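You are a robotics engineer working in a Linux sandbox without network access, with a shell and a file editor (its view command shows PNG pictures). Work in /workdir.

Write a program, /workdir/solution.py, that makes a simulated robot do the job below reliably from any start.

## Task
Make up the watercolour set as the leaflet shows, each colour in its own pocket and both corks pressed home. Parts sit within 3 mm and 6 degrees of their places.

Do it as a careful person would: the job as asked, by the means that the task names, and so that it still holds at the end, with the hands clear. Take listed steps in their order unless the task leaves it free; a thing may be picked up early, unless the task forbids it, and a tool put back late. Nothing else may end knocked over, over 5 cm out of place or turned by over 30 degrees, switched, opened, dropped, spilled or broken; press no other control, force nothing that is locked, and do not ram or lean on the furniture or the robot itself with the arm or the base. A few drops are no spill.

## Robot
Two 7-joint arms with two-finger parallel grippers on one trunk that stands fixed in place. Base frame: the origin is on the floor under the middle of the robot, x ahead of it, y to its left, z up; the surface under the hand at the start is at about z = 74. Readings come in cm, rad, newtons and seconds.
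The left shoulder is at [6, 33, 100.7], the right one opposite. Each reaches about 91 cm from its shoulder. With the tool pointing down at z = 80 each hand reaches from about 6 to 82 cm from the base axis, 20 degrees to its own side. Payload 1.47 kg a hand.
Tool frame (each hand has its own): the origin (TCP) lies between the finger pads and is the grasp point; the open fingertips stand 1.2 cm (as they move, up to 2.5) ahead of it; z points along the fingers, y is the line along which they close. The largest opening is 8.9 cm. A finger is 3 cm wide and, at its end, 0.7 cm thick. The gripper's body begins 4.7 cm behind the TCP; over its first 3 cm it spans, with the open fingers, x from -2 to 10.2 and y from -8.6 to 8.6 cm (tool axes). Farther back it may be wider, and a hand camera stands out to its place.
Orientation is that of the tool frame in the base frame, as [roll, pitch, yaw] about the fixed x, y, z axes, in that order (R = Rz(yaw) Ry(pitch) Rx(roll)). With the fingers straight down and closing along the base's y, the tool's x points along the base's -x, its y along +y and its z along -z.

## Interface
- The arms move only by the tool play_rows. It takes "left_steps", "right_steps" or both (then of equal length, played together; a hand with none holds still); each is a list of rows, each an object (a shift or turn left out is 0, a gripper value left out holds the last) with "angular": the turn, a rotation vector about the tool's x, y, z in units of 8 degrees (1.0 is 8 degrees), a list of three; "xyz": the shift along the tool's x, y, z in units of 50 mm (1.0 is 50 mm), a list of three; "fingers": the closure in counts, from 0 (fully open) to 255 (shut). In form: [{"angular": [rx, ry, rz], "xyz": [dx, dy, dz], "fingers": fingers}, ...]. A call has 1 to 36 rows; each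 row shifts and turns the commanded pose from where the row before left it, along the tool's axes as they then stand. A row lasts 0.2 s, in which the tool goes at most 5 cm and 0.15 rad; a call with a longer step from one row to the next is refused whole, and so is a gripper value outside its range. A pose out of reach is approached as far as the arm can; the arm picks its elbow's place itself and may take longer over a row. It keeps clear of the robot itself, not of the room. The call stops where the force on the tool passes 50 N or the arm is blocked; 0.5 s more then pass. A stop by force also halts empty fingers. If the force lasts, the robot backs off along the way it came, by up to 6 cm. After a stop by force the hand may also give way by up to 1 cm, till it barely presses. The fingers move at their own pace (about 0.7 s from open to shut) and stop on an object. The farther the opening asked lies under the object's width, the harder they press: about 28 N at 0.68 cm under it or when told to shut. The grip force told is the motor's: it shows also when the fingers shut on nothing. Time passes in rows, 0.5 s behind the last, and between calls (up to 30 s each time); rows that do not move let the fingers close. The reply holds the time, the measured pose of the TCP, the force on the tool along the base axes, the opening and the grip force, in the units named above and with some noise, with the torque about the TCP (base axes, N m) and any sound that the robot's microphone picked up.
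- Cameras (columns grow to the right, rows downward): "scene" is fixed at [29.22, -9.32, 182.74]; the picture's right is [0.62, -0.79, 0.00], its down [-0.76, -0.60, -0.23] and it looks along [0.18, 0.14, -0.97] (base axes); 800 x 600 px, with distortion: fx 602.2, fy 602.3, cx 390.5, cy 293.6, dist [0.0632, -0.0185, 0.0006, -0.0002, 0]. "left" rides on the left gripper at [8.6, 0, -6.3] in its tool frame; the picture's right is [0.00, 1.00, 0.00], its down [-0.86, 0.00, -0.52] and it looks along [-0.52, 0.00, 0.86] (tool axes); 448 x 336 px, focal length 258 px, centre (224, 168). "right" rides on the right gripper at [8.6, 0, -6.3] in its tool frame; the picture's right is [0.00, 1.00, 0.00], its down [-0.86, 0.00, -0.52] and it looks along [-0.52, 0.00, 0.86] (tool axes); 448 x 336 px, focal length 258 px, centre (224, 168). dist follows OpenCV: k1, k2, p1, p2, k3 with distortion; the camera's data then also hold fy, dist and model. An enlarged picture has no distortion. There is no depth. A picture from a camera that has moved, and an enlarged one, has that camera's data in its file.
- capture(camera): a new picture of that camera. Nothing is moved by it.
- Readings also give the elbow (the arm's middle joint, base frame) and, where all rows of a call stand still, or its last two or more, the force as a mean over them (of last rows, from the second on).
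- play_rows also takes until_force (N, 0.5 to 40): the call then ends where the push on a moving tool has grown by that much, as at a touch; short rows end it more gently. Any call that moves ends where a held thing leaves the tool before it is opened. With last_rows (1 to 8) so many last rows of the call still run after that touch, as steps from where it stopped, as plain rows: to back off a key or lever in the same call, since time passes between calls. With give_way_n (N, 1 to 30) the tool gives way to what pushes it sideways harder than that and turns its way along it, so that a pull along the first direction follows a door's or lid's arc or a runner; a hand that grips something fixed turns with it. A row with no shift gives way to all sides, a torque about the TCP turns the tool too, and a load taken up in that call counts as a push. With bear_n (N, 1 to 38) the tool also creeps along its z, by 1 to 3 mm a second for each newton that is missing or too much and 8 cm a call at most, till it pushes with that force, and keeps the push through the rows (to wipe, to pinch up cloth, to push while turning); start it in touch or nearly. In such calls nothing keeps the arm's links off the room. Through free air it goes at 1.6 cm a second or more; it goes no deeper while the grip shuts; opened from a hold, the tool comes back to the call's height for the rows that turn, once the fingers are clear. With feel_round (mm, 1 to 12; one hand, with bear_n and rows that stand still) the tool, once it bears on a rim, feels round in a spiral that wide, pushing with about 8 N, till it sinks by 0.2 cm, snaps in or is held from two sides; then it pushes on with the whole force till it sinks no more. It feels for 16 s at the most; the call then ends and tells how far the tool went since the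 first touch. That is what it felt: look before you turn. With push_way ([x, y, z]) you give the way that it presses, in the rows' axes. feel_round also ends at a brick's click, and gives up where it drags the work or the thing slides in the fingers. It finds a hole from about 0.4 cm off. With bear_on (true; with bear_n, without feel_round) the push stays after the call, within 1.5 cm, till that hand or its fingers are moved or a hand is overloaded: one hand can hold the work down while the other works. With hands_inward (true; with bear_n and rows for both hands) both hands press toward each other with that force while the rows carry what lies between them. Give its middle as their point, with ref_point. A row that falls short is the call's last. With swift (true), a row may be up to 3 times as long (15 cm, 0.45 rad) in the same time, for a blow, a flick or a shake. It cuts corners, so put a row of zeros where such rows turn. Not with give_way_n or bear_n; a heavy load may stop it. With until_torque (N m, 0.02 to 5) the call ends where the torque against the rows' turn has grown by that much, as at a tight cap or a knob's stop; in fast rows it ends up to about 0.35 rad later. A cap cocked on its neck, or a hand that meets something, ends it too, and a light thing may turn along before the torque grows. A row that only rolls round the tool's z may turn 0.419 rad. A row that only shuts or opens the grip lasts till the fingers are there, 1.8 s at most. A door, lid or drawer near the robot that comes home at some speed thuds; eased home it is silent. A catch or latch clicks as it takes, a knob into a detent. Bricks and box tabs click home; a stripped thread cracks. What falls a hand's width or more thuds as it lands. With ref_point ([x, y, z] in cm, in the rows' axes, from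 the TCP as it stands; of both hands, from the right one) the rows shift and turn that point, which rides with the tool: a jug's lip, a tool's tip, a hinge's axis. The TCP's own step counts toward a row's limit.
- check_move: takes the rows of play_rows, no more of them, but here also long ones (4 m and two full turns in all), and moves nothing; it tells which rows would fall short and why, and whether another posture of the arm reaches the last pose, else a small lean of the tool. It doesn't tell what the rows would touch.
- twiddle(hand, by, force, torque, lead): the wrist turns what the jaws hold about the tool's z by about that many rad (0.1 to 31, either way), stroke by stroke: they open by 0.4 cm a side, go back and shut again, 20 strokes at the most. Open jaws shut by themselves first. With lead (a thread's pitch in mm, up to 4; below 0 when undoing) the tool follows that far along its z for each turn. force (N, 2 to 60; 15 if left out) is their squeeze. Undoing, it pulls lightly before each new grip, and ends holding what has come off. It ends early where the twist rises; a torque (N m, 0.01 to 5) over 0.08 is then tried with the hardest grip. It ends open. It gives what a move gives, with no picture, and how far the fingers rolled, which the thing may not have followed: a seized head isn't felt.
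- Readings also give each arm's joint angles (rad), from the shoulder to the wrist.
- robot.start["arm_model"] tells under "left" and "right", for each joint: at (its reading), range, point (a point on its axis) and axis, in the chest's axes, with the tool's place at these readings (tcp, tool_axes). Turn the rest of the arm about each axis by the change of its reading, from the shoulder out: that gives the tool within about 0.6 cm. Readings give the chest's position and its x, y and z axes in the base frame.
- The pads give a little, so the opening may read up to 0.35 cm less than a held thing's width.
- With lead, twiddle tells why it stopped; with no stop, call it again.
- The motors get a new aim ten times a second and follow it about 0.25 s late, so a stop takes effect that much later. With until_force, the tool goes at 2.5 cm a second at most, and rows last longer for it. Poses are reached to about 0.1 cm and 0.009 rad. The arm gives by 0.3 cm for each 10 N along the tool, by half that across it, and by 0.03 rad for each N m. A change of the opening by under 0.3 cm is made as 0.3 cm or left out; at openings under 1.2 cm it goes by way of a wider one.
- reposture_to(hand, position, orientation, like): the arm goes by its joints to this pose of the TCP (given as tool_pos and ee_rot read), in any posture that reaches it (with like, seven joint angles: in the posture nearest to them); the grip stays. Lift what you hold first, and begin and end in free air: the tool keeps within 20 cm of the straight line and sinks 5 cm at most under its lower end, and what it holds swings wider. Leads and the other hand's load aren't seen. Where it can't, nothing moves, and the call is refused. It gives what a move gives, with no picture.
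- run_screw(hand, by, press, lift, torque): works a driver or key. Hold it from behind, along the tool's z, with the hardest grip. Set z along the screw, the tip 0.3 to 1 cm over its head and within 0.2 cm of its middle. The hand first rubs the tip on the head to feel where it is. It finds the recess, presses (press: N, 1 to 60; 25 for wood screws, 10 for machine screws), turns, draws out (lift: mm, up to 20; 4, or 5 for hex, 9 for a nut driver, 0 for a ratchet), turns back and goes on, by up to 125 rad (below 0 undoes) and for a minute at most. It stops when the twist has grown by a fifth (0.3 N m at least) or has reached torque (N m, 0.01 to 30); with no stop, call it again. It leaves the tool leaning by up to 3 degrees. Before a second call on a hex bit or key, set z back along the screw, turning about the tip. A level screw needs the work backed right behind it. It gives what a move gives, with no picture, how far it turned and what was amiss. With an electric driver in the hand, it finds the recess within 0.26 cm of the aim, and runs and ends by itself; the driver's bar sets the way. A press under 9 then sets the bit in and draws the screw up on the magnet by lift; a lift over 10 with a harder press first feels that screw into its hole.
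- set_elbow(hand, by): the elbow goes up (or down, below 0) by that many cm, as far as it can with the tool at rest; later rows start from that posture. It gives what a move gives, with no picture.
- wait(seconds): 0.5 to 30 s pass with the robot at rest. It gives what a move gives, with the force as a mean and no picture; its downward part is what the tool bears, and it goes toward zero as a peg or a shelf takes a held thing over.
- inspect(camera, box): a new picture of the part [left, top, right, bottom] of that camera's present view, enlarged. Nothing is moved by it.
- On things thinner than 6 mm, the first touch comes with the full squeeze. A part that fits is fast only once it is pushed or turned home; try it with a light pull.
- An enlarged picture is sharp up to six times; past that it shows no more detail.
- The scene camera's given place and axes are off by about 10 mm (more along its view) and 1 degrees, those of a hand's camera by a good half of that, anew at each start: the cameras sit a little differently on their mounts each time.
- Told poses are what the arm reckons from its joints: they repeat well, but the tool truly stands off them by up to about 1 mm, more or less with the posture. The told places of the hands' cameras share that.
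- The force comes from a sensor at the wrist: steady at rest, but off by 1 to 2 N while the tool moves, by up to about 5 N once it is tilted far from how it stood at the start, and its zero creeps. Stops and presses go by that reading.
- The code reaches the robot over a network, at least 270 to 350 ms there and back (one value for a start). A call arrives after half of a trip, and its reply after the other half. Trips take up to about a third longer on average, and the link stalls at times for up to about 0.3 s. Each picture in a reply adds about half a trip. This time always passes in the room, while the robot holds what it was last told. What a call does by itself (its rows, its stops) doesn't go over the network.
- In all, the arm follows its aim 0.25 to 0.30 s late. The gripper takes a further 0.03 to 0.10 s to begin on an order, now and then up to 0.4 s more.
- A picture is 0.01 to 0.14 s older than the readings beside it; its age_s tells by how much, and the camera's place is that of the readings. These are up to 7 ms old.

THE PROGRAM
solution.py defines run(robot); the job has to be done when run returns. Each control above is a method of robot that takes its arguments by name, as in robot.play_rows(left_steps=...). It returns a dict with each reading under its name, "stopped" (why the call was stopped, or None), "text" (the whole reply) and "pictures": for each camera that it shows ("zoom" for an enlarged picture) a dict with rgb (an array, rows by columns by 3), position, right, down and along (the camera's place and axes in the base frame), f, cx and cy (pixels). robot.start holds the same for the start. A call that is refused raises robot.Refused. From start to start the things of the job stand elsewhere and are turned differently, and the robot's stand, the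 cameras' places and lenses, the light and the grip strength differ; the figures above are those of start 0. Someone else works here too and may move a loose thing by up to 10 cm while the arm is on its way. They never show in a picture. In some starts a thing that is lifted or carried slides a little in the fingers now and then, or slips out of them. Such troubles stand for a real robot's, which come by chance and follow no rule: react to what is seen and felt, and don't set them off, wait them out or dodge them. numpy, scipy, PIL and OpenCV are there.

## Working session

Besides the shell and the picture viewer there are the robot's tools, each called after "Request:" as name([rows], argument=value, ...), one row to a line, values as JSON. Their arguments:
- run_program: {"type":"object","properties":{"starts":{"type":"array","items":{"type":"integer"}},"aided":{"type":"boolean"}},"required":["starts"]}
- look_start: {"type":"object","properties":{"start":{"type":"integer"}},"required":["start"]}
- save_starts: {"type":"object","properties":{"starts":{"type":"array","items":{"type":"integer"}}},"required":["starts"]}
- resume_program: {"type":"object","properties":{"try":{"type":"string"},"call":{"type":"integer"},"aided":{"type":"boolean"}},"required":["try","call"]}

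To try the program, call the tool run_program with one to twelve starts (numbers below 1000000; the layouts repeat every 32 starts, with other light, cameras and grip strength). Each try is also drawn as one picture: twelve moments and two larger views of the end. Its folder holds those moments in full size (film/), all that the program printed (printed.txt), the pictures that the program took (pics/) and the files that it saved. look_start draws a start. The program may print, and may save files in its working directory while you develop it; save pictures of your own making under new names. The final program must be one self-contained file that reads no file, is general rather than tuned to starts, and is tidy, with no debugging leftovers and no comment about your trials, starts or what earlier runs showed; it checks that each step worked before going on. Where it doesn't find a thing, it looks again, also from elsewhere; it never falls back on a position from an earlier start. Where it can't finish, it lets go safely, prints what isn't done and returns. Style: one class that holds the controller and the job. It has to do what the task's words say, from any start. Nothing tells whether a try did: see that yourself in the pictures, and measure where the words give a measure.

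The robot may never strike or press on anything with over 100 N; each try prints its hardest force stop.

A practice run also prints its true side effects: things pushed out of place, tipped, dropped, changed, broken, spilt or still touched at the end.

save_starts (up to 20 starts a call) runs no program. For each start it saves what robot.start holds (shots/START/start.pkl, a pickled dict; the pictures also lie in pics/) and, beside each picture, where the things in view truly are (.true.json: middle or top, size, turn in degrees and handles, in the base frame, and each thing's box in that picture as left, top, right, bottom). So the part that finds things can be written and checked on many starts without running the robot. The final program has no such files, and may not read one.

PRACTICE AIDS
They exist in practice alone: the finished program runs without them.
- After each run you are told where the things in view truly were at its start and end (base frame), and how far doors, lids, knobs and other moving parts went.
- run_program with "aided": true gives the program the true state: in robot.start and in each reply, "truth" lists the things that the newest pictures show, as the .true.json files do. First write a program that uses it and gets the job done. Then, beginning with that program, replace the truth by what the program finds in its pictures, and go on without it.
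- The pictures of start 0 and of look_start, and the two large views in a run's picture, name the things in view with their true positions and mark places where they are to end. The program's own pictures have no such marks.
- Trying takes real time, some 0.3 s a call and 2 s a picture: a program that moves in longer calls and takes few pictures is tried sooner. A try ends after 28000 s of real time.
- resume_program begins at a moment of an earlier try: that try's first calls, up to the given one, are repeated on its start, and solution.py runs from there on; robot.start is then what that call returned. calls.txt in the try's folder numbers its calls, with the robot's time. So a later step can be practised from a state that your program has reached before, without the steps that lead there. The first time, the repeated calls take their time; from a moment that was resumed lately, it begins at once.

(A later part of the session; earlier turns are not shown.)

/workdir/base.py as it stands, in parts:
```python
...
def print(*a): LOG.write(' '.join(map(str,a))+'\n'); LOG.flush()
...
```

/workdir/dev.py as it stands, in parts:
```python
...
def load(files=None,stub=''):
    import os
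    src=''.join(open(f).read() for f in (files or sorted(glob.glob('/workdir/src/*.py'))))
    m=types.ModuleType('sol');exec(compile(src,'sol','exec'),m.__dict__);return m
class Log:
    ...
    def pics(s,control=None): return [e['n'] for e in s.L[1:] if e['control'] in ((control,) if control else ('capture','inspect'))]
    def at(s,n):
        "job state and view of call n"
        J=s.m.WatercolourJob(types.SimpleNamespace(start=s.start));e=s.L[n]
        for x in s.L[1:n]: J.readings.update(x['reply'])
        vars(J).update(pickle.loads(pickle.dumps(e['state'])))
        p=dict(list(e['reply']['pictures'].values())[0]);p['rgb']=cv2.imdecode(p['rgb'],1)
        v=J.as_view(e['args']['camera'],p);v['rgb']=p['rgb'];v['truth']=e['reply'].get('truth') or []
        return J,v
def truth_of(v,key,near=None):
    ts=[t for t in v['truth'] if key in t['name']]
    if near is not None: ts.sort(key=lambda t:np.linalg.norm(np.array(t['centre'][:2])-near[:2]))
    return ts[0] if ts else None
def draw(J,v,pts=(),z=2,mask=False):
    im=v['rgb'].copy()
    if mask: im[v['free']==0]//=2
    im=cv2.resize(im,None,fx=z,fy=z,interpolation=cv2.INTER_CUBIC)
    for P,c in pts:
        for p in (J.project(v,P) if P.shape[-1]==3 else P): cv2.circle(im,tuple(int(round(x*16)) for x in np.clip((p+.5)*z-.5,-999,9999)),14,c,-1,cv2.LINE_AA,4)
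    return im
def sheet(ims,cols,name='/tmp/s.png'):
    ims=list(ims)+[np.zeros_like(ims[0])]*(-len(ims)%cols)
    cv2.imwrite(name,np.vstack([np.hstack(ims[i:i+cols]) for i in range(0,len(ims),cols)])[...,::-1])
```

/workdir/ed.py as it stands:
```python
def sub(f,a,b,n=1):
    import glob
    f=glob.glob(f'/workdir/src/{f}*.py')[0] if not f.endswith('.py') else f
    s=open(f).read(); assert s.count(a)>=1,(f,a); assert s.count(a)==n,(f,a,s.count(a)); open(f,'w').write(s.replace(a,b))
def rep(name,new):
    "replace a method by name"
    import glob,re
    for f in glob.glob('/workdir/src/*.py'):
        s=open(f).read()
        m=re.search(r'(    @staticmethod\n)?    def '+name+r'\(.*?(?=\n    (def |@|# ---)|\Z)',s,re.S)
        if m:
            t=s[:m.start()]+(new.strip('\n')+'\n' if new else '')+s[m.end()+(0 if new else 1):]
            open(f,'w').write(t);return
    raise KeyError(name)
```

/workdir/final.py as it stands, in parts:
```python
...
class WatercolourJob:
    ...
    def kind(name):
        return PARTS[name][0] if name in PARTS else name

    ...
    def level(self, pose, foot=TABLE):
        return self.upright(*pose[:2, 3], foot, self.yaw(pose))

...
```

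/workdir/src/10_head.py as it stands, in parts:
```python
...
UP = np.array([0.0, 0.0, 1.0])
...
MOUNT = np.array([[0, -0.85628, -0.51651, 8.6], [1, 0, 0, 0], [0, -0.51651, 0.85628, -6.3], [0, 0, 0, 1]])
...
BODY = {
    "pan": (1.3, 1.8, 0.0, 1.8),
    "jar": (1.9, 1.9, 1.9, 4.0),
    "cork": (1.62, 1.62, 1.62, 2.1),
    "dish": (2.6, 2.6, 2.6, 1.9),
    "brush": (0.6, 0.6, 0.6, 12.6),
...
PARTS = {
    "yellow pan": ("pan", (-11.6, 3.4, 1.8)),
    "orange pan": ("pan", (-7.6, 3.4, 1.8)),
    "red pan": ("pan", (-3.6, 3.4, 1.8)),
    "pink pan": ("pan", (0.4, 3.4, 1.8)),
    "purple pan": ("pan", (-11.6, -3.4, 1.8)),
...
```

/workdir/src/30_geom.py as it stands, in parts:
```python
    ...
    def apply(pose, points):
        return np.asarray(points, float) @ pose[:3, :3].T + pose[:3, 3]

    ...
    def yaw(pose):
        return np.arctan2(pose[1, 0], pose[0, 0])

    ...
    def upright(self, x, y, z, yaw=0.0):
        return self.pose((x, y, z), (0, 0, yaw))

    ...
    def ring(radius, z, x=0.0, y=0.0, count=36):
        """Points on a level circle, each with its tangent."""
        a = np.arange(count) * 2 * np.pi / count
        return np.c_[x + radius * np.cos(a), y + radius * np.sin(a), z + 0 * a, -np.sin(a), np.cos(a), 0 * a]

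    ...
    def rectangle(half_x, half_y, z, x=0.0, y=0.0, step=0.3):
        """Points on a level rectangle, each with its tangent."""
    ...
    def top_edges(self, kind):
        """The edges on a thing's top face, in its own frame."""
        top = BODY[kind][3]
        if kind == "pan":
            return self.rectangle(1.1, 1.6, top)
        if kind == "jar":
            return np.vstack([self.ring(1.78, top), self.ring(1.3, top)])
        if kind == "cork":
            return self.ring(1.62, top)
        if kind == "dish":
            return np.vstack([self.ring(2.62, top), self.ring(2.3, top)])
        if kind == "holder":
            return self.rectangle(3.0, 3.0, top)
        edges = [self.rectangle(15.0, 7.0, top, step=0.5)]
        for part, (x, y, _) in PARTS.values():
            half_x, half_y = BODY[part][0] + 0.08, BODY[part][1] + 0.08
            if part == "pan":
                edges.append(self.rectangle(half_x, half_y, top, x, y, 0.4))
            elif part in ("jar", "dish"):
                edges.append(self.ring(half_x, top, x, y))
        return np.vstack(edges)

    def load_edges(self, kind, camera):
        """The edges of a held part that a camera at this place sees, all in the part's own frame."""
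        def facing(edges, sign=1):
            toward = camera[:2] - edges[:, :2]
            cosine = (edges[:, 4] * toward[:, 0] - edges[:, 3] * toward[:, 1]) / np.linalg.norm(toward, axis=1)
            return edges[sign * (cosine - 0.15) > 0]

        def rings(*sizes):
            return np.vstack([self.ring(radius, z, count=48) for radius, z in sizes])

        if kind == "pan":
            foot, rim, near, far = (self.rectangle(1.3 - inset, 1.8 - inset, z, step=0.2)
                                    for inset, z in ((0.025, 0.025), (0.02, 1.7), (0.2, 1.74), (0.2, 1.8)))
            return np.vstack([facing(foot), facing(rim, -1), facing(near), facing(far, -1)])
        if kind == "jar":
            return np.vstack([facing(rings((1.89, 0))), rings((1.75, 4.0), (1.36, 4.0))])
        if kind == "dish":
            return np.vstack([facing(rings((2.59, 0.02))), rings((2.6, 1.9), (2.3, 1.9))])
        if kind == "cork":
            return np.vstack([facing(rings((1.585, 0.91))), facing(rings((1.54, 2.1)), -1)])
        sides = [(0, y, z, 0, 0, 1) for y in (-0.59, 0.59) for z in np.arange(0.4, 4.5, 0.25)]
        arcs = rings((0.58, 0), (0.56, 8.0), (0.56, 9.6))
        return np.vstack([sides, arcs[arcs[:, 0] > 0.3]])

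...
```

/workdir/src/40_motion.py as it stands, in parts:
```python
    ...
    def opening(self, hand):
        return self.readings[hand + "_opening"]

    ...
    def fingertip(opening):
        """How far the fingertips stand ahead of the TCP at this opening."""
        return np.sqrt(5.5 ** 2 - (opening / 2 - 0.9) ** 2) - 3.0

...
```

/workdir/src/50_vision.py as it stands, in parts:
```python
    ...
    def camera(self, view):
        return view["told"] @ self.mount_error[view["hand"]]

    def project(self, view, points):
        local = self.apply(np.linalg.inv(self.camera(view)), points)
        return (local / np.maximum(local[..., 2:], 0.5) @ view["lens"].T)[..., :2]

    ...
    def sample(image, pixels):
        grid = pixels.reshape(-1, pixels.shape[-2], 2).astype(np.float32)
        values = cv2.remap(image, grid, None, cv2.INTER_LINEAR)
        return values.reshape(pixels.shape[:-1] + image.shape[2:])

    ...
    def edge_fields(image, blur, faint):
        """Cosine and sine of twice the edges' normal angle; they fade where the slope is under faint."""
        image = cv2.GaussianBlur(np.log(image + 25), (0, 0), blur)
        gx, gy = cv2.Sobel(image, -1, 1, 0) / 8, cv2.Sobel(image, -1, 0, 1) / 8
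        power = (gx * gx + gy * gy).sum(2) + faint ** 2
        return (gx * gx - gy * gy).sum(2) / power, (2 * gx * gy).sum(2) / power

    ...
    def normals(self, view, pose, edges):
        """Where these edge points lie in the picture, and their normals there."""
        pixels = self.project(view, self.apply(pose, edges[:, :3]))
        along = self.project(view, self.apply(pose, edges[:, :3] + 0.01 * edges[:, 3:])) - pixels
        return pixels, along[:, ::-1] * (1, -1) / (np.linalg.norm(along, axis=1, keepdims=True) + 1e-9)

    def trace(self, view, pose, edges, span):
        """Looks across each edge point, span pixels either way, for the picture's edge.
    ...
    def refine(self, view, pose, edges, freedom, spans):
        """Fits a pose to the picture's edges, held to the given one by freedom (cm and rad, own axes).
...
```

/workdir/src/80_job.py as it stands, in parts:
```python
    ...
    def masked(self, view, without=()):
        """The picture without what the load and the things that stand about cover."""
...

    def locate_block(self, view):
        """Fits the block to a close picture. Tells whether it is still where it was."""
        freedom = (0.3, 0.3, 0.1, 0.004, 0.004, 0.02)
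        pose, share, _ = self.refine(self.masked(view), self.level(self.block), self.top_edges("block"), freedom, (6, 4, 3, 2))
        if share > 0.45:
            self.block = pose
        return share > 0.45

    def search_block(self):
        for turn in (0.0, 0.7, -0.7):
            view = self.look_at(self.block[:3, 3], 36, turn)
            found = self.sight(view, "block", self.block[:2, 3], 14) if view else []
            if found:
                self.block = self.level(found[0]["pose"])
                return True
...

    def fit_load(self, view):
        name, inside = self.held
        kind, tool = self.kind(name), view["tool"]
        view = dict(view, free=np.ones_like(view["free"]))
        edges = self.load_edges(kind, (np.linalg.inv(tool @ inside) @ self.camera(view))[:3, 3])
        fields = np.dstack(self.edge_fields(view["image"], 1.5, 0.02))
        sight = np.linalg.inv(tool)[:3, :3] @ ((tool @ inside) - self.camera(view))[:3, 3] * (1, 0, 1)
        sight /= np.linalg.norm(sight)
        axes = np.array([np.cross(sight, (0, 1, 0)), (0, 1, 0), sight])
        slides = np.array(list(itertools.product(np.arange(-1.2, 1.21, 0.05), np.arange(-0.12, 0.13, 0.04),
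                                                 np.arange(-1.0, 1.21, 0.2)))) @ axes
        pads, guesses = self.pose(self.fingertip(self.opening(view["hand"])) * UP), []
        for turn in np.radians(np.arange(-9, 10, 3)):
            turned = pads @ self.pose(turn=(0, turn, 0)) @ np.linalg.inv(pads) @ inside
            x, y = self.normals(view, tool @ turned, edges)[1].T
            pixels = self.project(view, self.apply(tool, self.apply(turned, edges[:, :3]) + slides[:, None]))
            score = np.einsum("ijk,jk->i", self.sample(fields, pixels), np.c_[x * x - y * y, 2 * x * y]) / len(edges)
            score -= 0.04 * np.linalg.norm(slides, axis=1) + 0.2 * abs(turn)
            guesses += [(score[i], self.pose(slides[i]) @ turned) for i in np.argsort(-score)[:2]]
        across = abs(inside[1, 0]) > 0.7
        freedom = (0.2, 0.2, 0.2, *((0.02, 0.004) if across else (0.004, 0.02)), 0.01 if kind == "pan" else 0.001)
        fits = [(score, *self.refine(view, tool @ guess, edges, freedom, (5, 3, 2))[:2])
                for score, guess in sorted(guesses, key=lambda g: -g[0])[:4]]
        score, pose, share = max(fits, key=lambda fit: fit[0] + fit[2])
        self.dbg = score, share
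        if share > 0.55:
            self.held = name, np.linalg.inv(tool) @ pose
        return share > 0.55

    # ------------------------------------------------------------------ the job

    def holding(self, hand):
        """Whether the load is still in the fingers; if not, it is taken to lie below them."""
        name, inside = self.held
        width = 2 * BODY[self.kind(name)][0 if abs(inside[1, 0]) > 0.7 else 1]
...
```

```bash
cd /workdir; python3 - <<'E'
from ed import *
sub('30','''            foot, rim, near, far = (self.rectangle(1.3 - inset, 1.8 - inset, z, step=0.2)
                                    for inset, z in ((0.025, 0.025), (0.02, 1.7), (0.2, 1.74), (0.2, 1.8)))
            return np.vstack([facing(foot), facing(rim, -1), facing(near), facing(far, -1)])''','''            foot, rim, paint = (self.rectangle(1.3 - inset, 1.8 - inset, z, step=0.2)
                                for inset, z in ((0.025, 0.025), (0.025, 1.68), (0.2, 1.8)))
            return np.vstack([facing(foot), facing(rim, -1), paint])''')
E
cat > t15.py <<'E'
from dev import *
import sys,collections
m=load();ims=[];acc=collections.defaultdict(list)
for run in sys.argv[1:]:
    G=Log(run,m);last=None
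    for n in G.pics('inspect'):
        if not G.L[n]['state']['held'] or G.L[n+1]['control']!='capture': continue
        J,v=G.at(n);name,H=J.held;ok=J.fit_load(v);H2=J.held[1];P=v['tool']@H2;kind=J.kind(name)
        t=truth_of(v,'cork' if 'cork' in name else 'wash' if name=='brush' else name.split()[0],P[:3,3]);h=m.BODY[kind][3]
        pitch=lambda H:np.degrees(np.arctan2(H[0,2],-H[2,2]))
        J2,w=G.at(n+1);J2.locate_block(w);tb=truth_of(w,'beech')
        if name!=last and t and tb:
            seat=J2.seat(name)[:3,3];ts=J.apply(J.upright(*tb['centre'][:2],74,J.yaw(J2.block)),m.PARTS[name][1])
            e=(J.apply(P,(0,0,h/2))-t['centre'])-(seat-ts);hd=J.stance[v['hand']][3];e=J.upright(0,0,0,-hd)[:3,:3]@e
            acc[kind].append(np.r_[e,pitch(H2)-pitch(H),np.degrees(J.yaw(np.linalg.inv(H)@H2)),J.dbg])
            if abs(pitch(H2)-pitch(H))>1 or abs(e).max()>.13:
                print(run,n,name,acc[kind][-1],t['tilt']);ims.append(draw(J,v,[(J.apply(P,J.load_edges(kind,(np.linalg.inv(P)@J.camera(v))[:3,3])[:,:3]),(0,255,0))],1))
        last=name
for k,a in acc.items(): print(k,len(a),'mean',np.mean(a,0),'sd',np.std(a,0),'min',np.min(a,0)[-2:])
if ims: sheet(ims[:12],4)
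E
python3 t15.py 010_start1 010_start2 010_start3 010_start17
```

```text
010_start1 223 first cork [ 0.14 -0.01  0.09 -1.6  -0.    0.86  0.96] 0
010_start1 248 second cork [ 0.03  0.07  0.09 -2.04 -0.    0.86  0.96] 1
010_start1 273 dish [-0.13  0.02  0.06  0.09 -0.    0.83  0.96] 0
010_start2 53 yellow pan [ 0.04 -0.03  0.15 -0.26 -0.03  0.89  0.88] 0
010_start2 207 teal jar [-0.13 -0.01  0.01  0.41 -0.    0.8   0.95] 0
010_start2 288 dish [-0.22  0.01 -0.01 -0.16  0.    0.81  0.9 ] 0
010_start2 307 brush [-0.2   0.01 -0.09 -0.57 -0.    0.57  0.9 ] 0
010_start3 107 pink pan [-0.15 -0.03  0.03  0.16 -0.07  0.92  1.  ] 0
010_start3 175 black pan [-0.03 -0.02  0.14 -0.01 -0.13  0.98  0.99] 0
010_start3 227 first cork [ 0.05 -0.    0.03 -1.33  0.    0.73  0.94] 0
010_start3 251 second cork [-0.    0.    0.13 -0.6  -0.    0.66  0.92] 0
010_start17 53 yellow pan [ 0.02  0.05  0.07 -3.01 -0.08  0.87  0.91] 3
010_start17 72 orange pan [-0.09 -0.02  0.05 -3.03  0.05  0.97  0.95] 0
010_start17 93 red pan [ 0.11  0.    0.09 -3.07 -0.1   0.94  0.92] 0
010_start17 108 pink pan [ 0.    0.03 -0.03 -2.92 -0.11  0.87  0.88] 0
010_start17 145 blue pan [-0.07 -0.03 -0.02 -2.71 -0.57  0.97  0.95] 0
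010_start17 233 first cork [ 0.03  0.02  0.05 -1.2  -0.    0.81  0.92] 0
010_start17 298 brush [-0.14 -0.   -0.04  0.05  0.    0.65  0.85] 0
pan 32 mean [-0.02 -0.01  0.06 -0.57 -0.09  0.94  0.95] sd [0.06 0.04 0.05 1.05 0.2  0.03 0.05] min [0.87 0.85]
jar 8 mean [-0.05  0.02  0.06  0.18 -0.    0.81  0.94] sd [0.05 0.05 0.03 0.13 0.   0.04 0.03] min [0.74 0.88]
cork 8 mean [ 0.    0.03  0.06 -0.98  0.    0.79  0.92] sd [0.07 0.03 0.04 0.62 0.   0.07 0.04] min [0.66 0.83]
dish 4 mean [-0.08  0.03  0.04  0.01 -0.    0.81  0.92] sd [0.1  0.03 0.03 0.12 0.   0.04 0.03] min [0.75 0.88]
brush 4 mean [-0.13  0.03 -0.01 -0.29 -0.    0.6   0.9 ] sd [0.04 0.05 0.07 0.23 0.   0.08 0.03] min [0.49 0.85]
```

View /tmp/s.png

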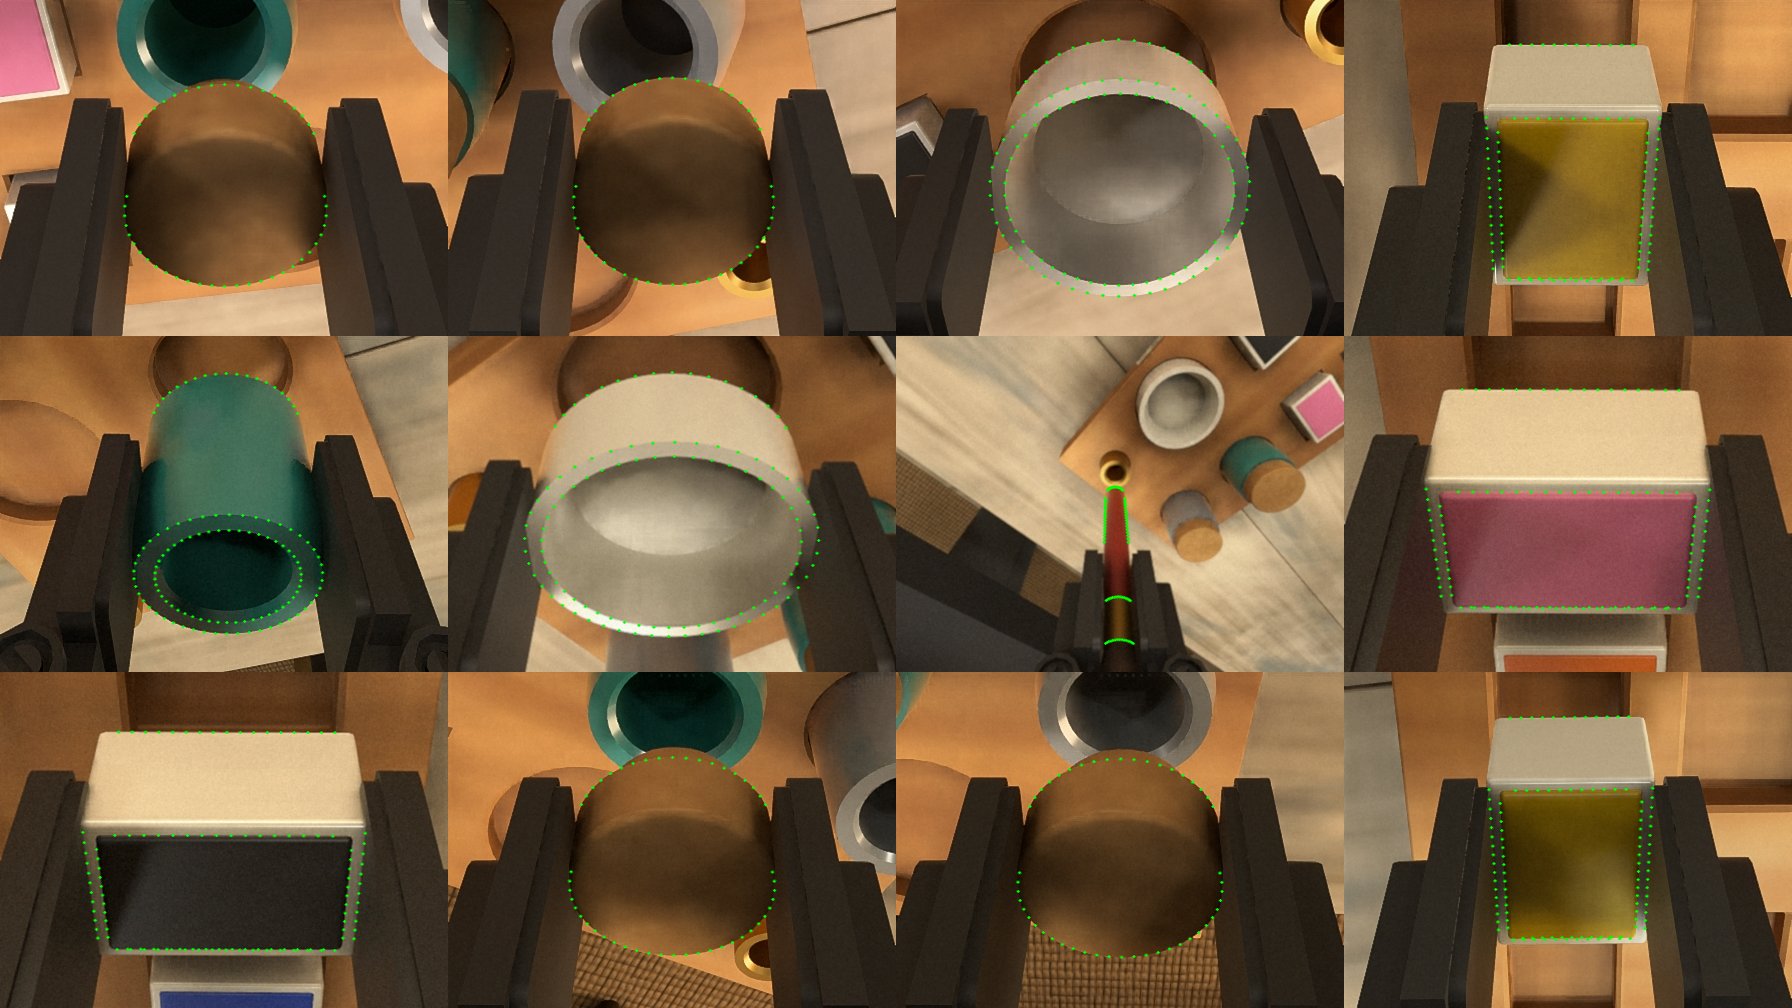

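```bash
cd /workdir; python3 - <<'E'
from ed import *
rep('fit_load','''
    def fit_load(self, view):
        name, inside = self.held
        kind, tool = self.kind(name), view["tool"]
        view = dict(view, free=np.ones_like(view["free"]))
        edges = self.load_edges(kind, (np.linalg.inv(tool @ inside) @ self.camera(view))[:3, 3])
        coarse, fine = (np.dstack(self.edge_fields(view["image"], blur, 0.03)) for blur in (1.5, 0.5))

        def score(fields, guess, slides):
            x, y = self.normals(view, tool @ guess, edges)[1].T
            pixels = self.project(view, self.apply(tool, self.apply(guess, edges[:, :3]) + slides[:, None]))
            agreement = np.einsum("ijk,jk->i", self.sample(fields, pixels), np.c_[x * x - y * y, 2 * x * y])
            slid = np.linalg.norm((guess - inside)[:3, 3] + slides, axis=1)
            return agreement / len(edges) - 0.04 * slid - 0.5 * np.linalg.norm((guess - inside)[:3, 2])

        sight = (inside - MOUNT)[:3, 3] * (1, 0, 1) / np.linalg.norm((inside - MOUNT)[:3, 3])
        steps = itertools.product(np.arange(-1.2, 1.21, 0.04), np.arange(-0.12, 0.13, 0.04), np.arange(-1.0, 1.21, 0.2))
        slides = np.array(list(steps)) @ [np.cross(sight, (0, 1, 0)), (0, 1, 0), sight]
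        pitch = 0.002 if kind == "cork" else 0.01
        freedom = (0.2, 0.2, 0.2, *((pitch, 0.004) if abs(inside[1, 0]) > 0.7 else (0.004, pitch)),
                   0.01 if kind == "pan" else 0.001)
        pads, fits = self.pose(self.fingertip(self.opening(view["hand"])) * UP), []
        for turn in np.radians([0] if kind == "cork" else np.arange(-12, 13, 3)):
            guess = pads @ self.pose(turn=(0, turn, 0)) @ np.linalg.inv(pads) @ inside
            guess = self.pose(slides[score(coarse, guess, slides).argmax()]) @ guess
            pose, share, _ = self.refine(view, tool @ guess, edges, freedom, (4, 3, 2))
            fit = np.linalg.inv(tool) @ pose
            fits.append((score(fine, fit, np.zeros((1, 3)))[0] + share / 2, share, fit))
        merit, share, fit = max(fits, key=lambda item: item[0])
        self.dbg = merit, share
        if share > 0.6:
            self.held = name, fit
        return share > 0.6
''')
E
python3 t15.py 010_start1 010_start2 010_start3 010_start17
cat > t17.py <<'E'
from dev import *
m=load()
for run in ('009_start0','010_start1','010_start2','010_start3','010_start17'):
    G=Log(run,m)
    n=[n for n in G.pics('inspect') if G.L[n]['state']['held'][0]=='brush' and G.L[n+1]['control']=='capture'][0]
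    J,v=G.at(n);v['free'][:]=1;H=J.held[1];P=v['tool']@H;out=[]
    for r,z in ((.58,0),(.56,8),(.56,9.6)):
        E=J.ring(r,z,count=48);E=E[E[:,0]>.45];Q,px,nr,_=J.trace(v,P,E,7)
        e=((px-J.project(v,J.apply(P,Q)))*nr).sum(1);dz=((J.project(v,J.apply(P,Q+(0,0,1)))-J.project(v,J.apply(P,Q)))*nr).sum(1);dx=((J.project(v,J.apply(P,Q+(1,0,0)))-J.project(v,J.apply(P,Q)))*nr).sum(1)
        out.append((np.median(e/dz),np.median(e/dx)))
    t=truth_of(v,'wash');print(run,np.degrees(J.stance[v['hand']][4]),np.array(out).ravel(),J.apply(P,(0,0,6.3))-t['centre'])
E
python3 t17.py
```

```text
010_start1 273 dish [-0.15  0.02  0.04  0.53  0.    1.32  0.96] 0
010_start2 53 yellow pan [ 0.03 -0.03  0.14 -0.31 -0.02  1.38  0.95] 0
010_start2 207 teal jar [-0.13 -0.01  0.01  0.39 -0.    1.3   0.96] 0
010_start2 288 dish [-0.22  0.01 -0.01 -0.15  0.    1.25  0.91] 0
010_start2 307 brush [-0.15  0.01 -0.05 -0.3  -0.    1.05  0.89] 0
010_start3 107 pink pan [-0.15 -0.03  0.03  0.15 -0.08  1.44  1.  ] 0
010_start3 126 purple pan [-0.03  0.    0.06 -3.29  0.46  1.36  0.83] 0
010_start3 160 green pan [-0.09  0.07  0.03 -4.07 -0.09  1.3   0.78] 0
010_start3 175 black pan [-0.03 -0.02  0.14  0.01 -0.15  1.48  0.99] 0
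010_start17 53 yellow pan [ 0.02  0.05  0.08 -2.98 -0.08  1.32  0.88] 3
010_start17 108 pink pan [ 0.01  0.04 -0.02 -2.97 -0.18  1.25  0.87] 0
010_start17 183 black pan [-0.06 -0.02  0.1  -3.82 -0.37  1.35  0.82] 1
010_start17 298 brush [-0.15 -0.   -0.05  0.01  0.    1.11  0.86] 0
pan 32 mean [-0.03 -0.01  0.06 -0.63 -0.09  1.41  0.94] sd [0.06 0.04 0.05 1.23 0.2  0.07 0.06] min [1.25 0.78]
jar 8 mean [-0.05  0.02  0.06  0.2  -0.    1.31  0.95] sd [0.05 0.05 0.03 0.16 0.   0.05 0.03] min [1.24 0.88]
cork 8 mean [-0.03  0.03  0.03 -0.02 -0.    1.27  0.9 ] sd [0.06 0.03 0.04 0.   0.   0.08 0.04] min [1.12 0.83]
dish 4 mean [-0.09  0.03  0.03  0.11  0.    1.28  0.92] sd [0.11 0.03 0.03 0.26 0.   0.05 0.03] min [1.21 0.88]
brush 4 mean [-0.11  0.03  0.01 -0.2  -0.    1.11  0.9 ] sd [0.04 0.05 0.07 0.13 0.   0.08 0.03] min [1.04 0.86]
009_start0 0.0 [ 0.25 -0.14  0.14 -0.16  0.11 -0.16] [0.08 0.04 0.09]
010_start1 17.999999999999996 [ 0.37 -0.1   0.33 -0.2  -0.04  0.03] [ 0.15 -0.04  0.06]
010_start2 0.0 [ 0.07 -0.04  0.05 -0.07  0.05 -0.08] [ 0.01 -0.07  0.  ]
010_start3 0.0 [ 0.06 -0.03  0.06 -0.07  0.06 -0.09] [-0.06 -0.11 -0.05]
010_start17 0.0 [ 0.27 -0.15  0.1  -0.11  0.08 -0.13] [ 0.   -0.08 -0.  ]
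```

```bash
cd /workdir; python3 - <<'E'
from ed import *
sub('80','''            guess = self.pose(slides[score(coarse, guess, slides).argmax()]) @ guess
            pose, share, _ = self.refine(view, tool @ guess, edges, freedom, (4, 3, 2))
            fit = np.linalg.inv(tool) @ pose
            fits.append((score(fine, fit, np.zeros((1, 3)))[0] + share / 2, share, fit))
''','''            scores = score(coarse, guess, slides)
            for _ in range(2 if turn else 6):
                slide = slides[scores.argmax()]
                scores[np.linalg.norm(slides - slide, axis=1) < 0.07] = -1
                pose, share, _ = self.refine(view, tool @ self.pose(slide) @ guess, edges, freedom, (4, 3, 2))
                fit = np.linalg.inv(tool) @ pose
                fits.append((score(fine, fit, np.zeros((1, 3)))[0] + share, share, fit))
''')
sub('30','BODY[part][0] + 0.08, BODY[part][1] + 0.08','BODY[part][0] + 0.09, BODY[part][1] + 0.09')
rep('locate_block','''
    def locate_block(self, view):
        """Fits the block to a close picture. Tells whether it is still where it was."""
        edges, freedom = self.top_edges("block"), (0.3, 0.3, 0.1, 0.004, 0.004, 0.02)
        outward = np.c_[edges[:, 4], -edges[:, 3]]
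        toward = (np.linalg.inv(self.block) @ self.camera(view))[:2, 3] - edges[:, :2]
        far_wall = ((outward * toward).sum(1) < 0) & (abs(edges[:, :2]) < (14.5, 6.5)).all(1)
        edges[far_wall, :2] -= 0.05 * outward[far_wall]     # there the foot of the chamfer shows most
        pose, share, _ = self.refine(self.masked(view), self.level(self.block), edges, freedom, (6, 4, 3, 2))
        self.dbg2 = share
        if share > 0.45:
            self.block = pose
        return share > 0.45
''')
E
sed -i 's/J.dbg\])$/J.dbg,J2.dbg2])/; s/np.min(a,0)\[-2:\]/np.min(a,0)[-3:]/' t15.py; time python3 t15.py 010_start1 010_start2 010_start3 010_start17
```

```text
010_start1 273 dish [-0.15  0.02  0.04  0.53  0.    1.8   0.96  0.93] 0
010_start2 288 dish [-0.22  0.   -0.01 -0.15  0.    1.71  0.91  0.76] 0
010_start3 126 purple pan [-0.01  0.03  0.06 -3.29  0.46  1.77  0.83  0.98] 0
010_start17 53 yellow pan [ 0.01  0.06  0.04 -2.98 -0.08  1.76  0.88  0.97] 3
010_start17 108 pink pan [ 0.01  0.03 -0.03 -2.97 -0.18  1.69  0.87  0.84] 0
010_start17 183 black pan [-0.05 -0.02  0.08 -3.42 -0.34  1.79  0.85  0.99] 1
010_start17 298 brush [-0.14 -0.   -0.02  0.01  0.    1.54  0.86  0.89] 0
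pan 32 mean [-0.02 -0.01  0.04 -0.51 -0.09  1.89  0.95  0.96] sd [0.05 0.04 0.04 1.03 0.2  0.09 0.05 0.03] min [1.69 0.83 0.84]
jar 8 mean [-0.04  0.02  0.06  0.2  -0.    1.79  0.95  0.91] sd [0.04 0.04 0.02 0.16 0.   0.06 0.03 0.07] min [1.7  0.9  0.77]
cork 8 mean [-0.02  0.03  0.03 -0.01 -0.    1.73  0.91  0.96] sd [0.06 0.04 0.03 0.01 0.   0.1  0.04 0.03] min [1.56 0.83 0.91]
dish 4 mean [-0.09  0.03  0.03  0.12  0.    1.74  0.93  0.88] sd [0.1  0.03 0.02 0.25 0.   0.07 0.03 0.07] min [1.65 0.88 0.76]
brush 4 mean [-0.09  0.03  0.04 -0.12 -0.    1.57  0.91  0.94] sd [0.04 0.05 0.06 0.13 0.   0.09 0.03 0.05] min [1.5  0.86 0.89]
real	0m44.031s
user	0m40.485s
sys	0m4.424s
```

View /tmp/s.png

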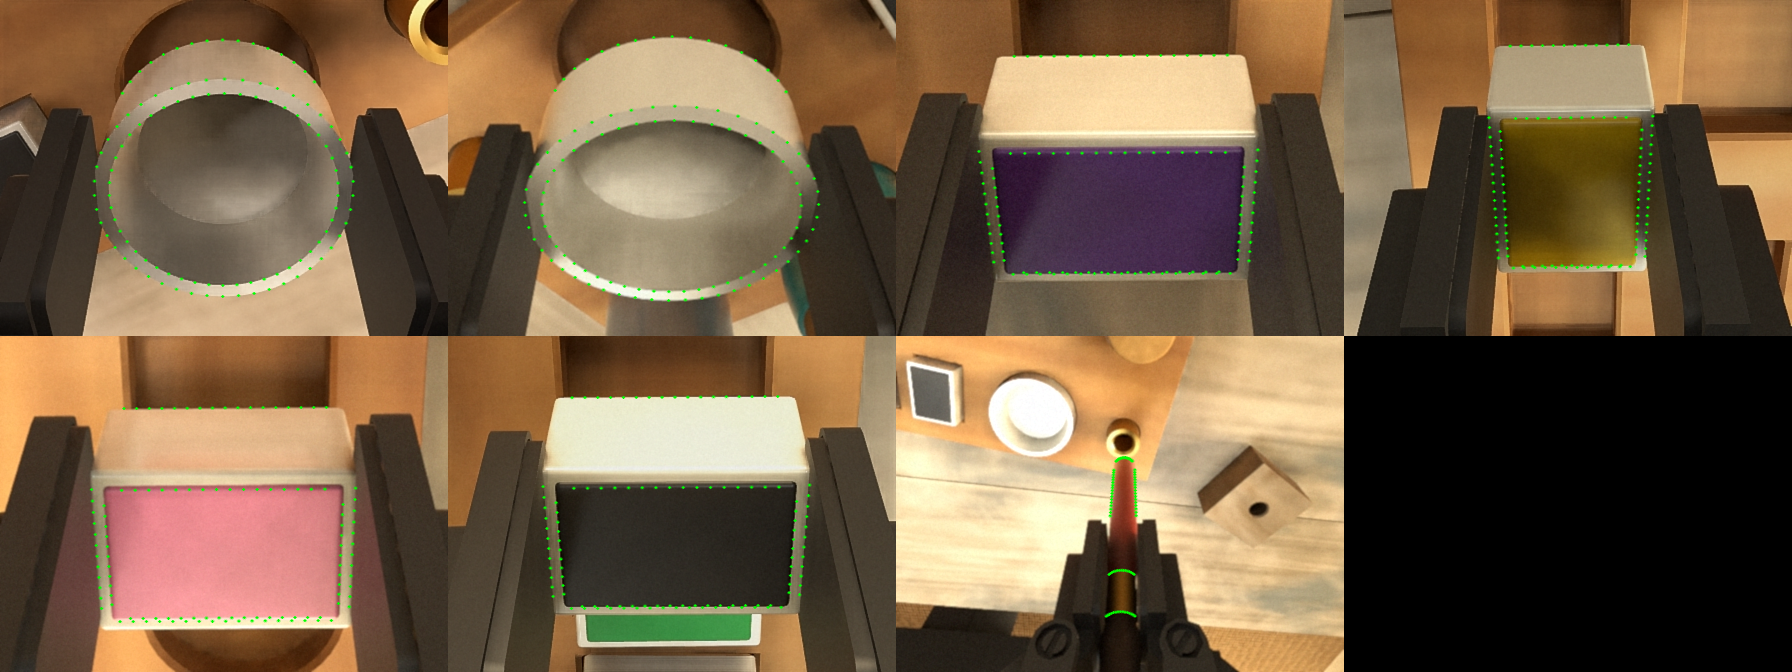

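```bash
cd /workdir; python3 - <<'E'
from dev import *
m=load();ims=[]
for run,n in (('010_start3',126),('010_start17',108),('010_start17',183)):
    G=Log(run,m)
    for k in (n-3,n):
        J,v=G.at(k);ims.append(cv2.resize(v['rgb'][20:300,90:370],None,fx=2.2,fy=2.2,interpolation=cv2.INTER_CUBIC))
sheet(ims[::2]+ims[1::2],3,'/tmp/s2.png')
E
```

```text
(no output)
```

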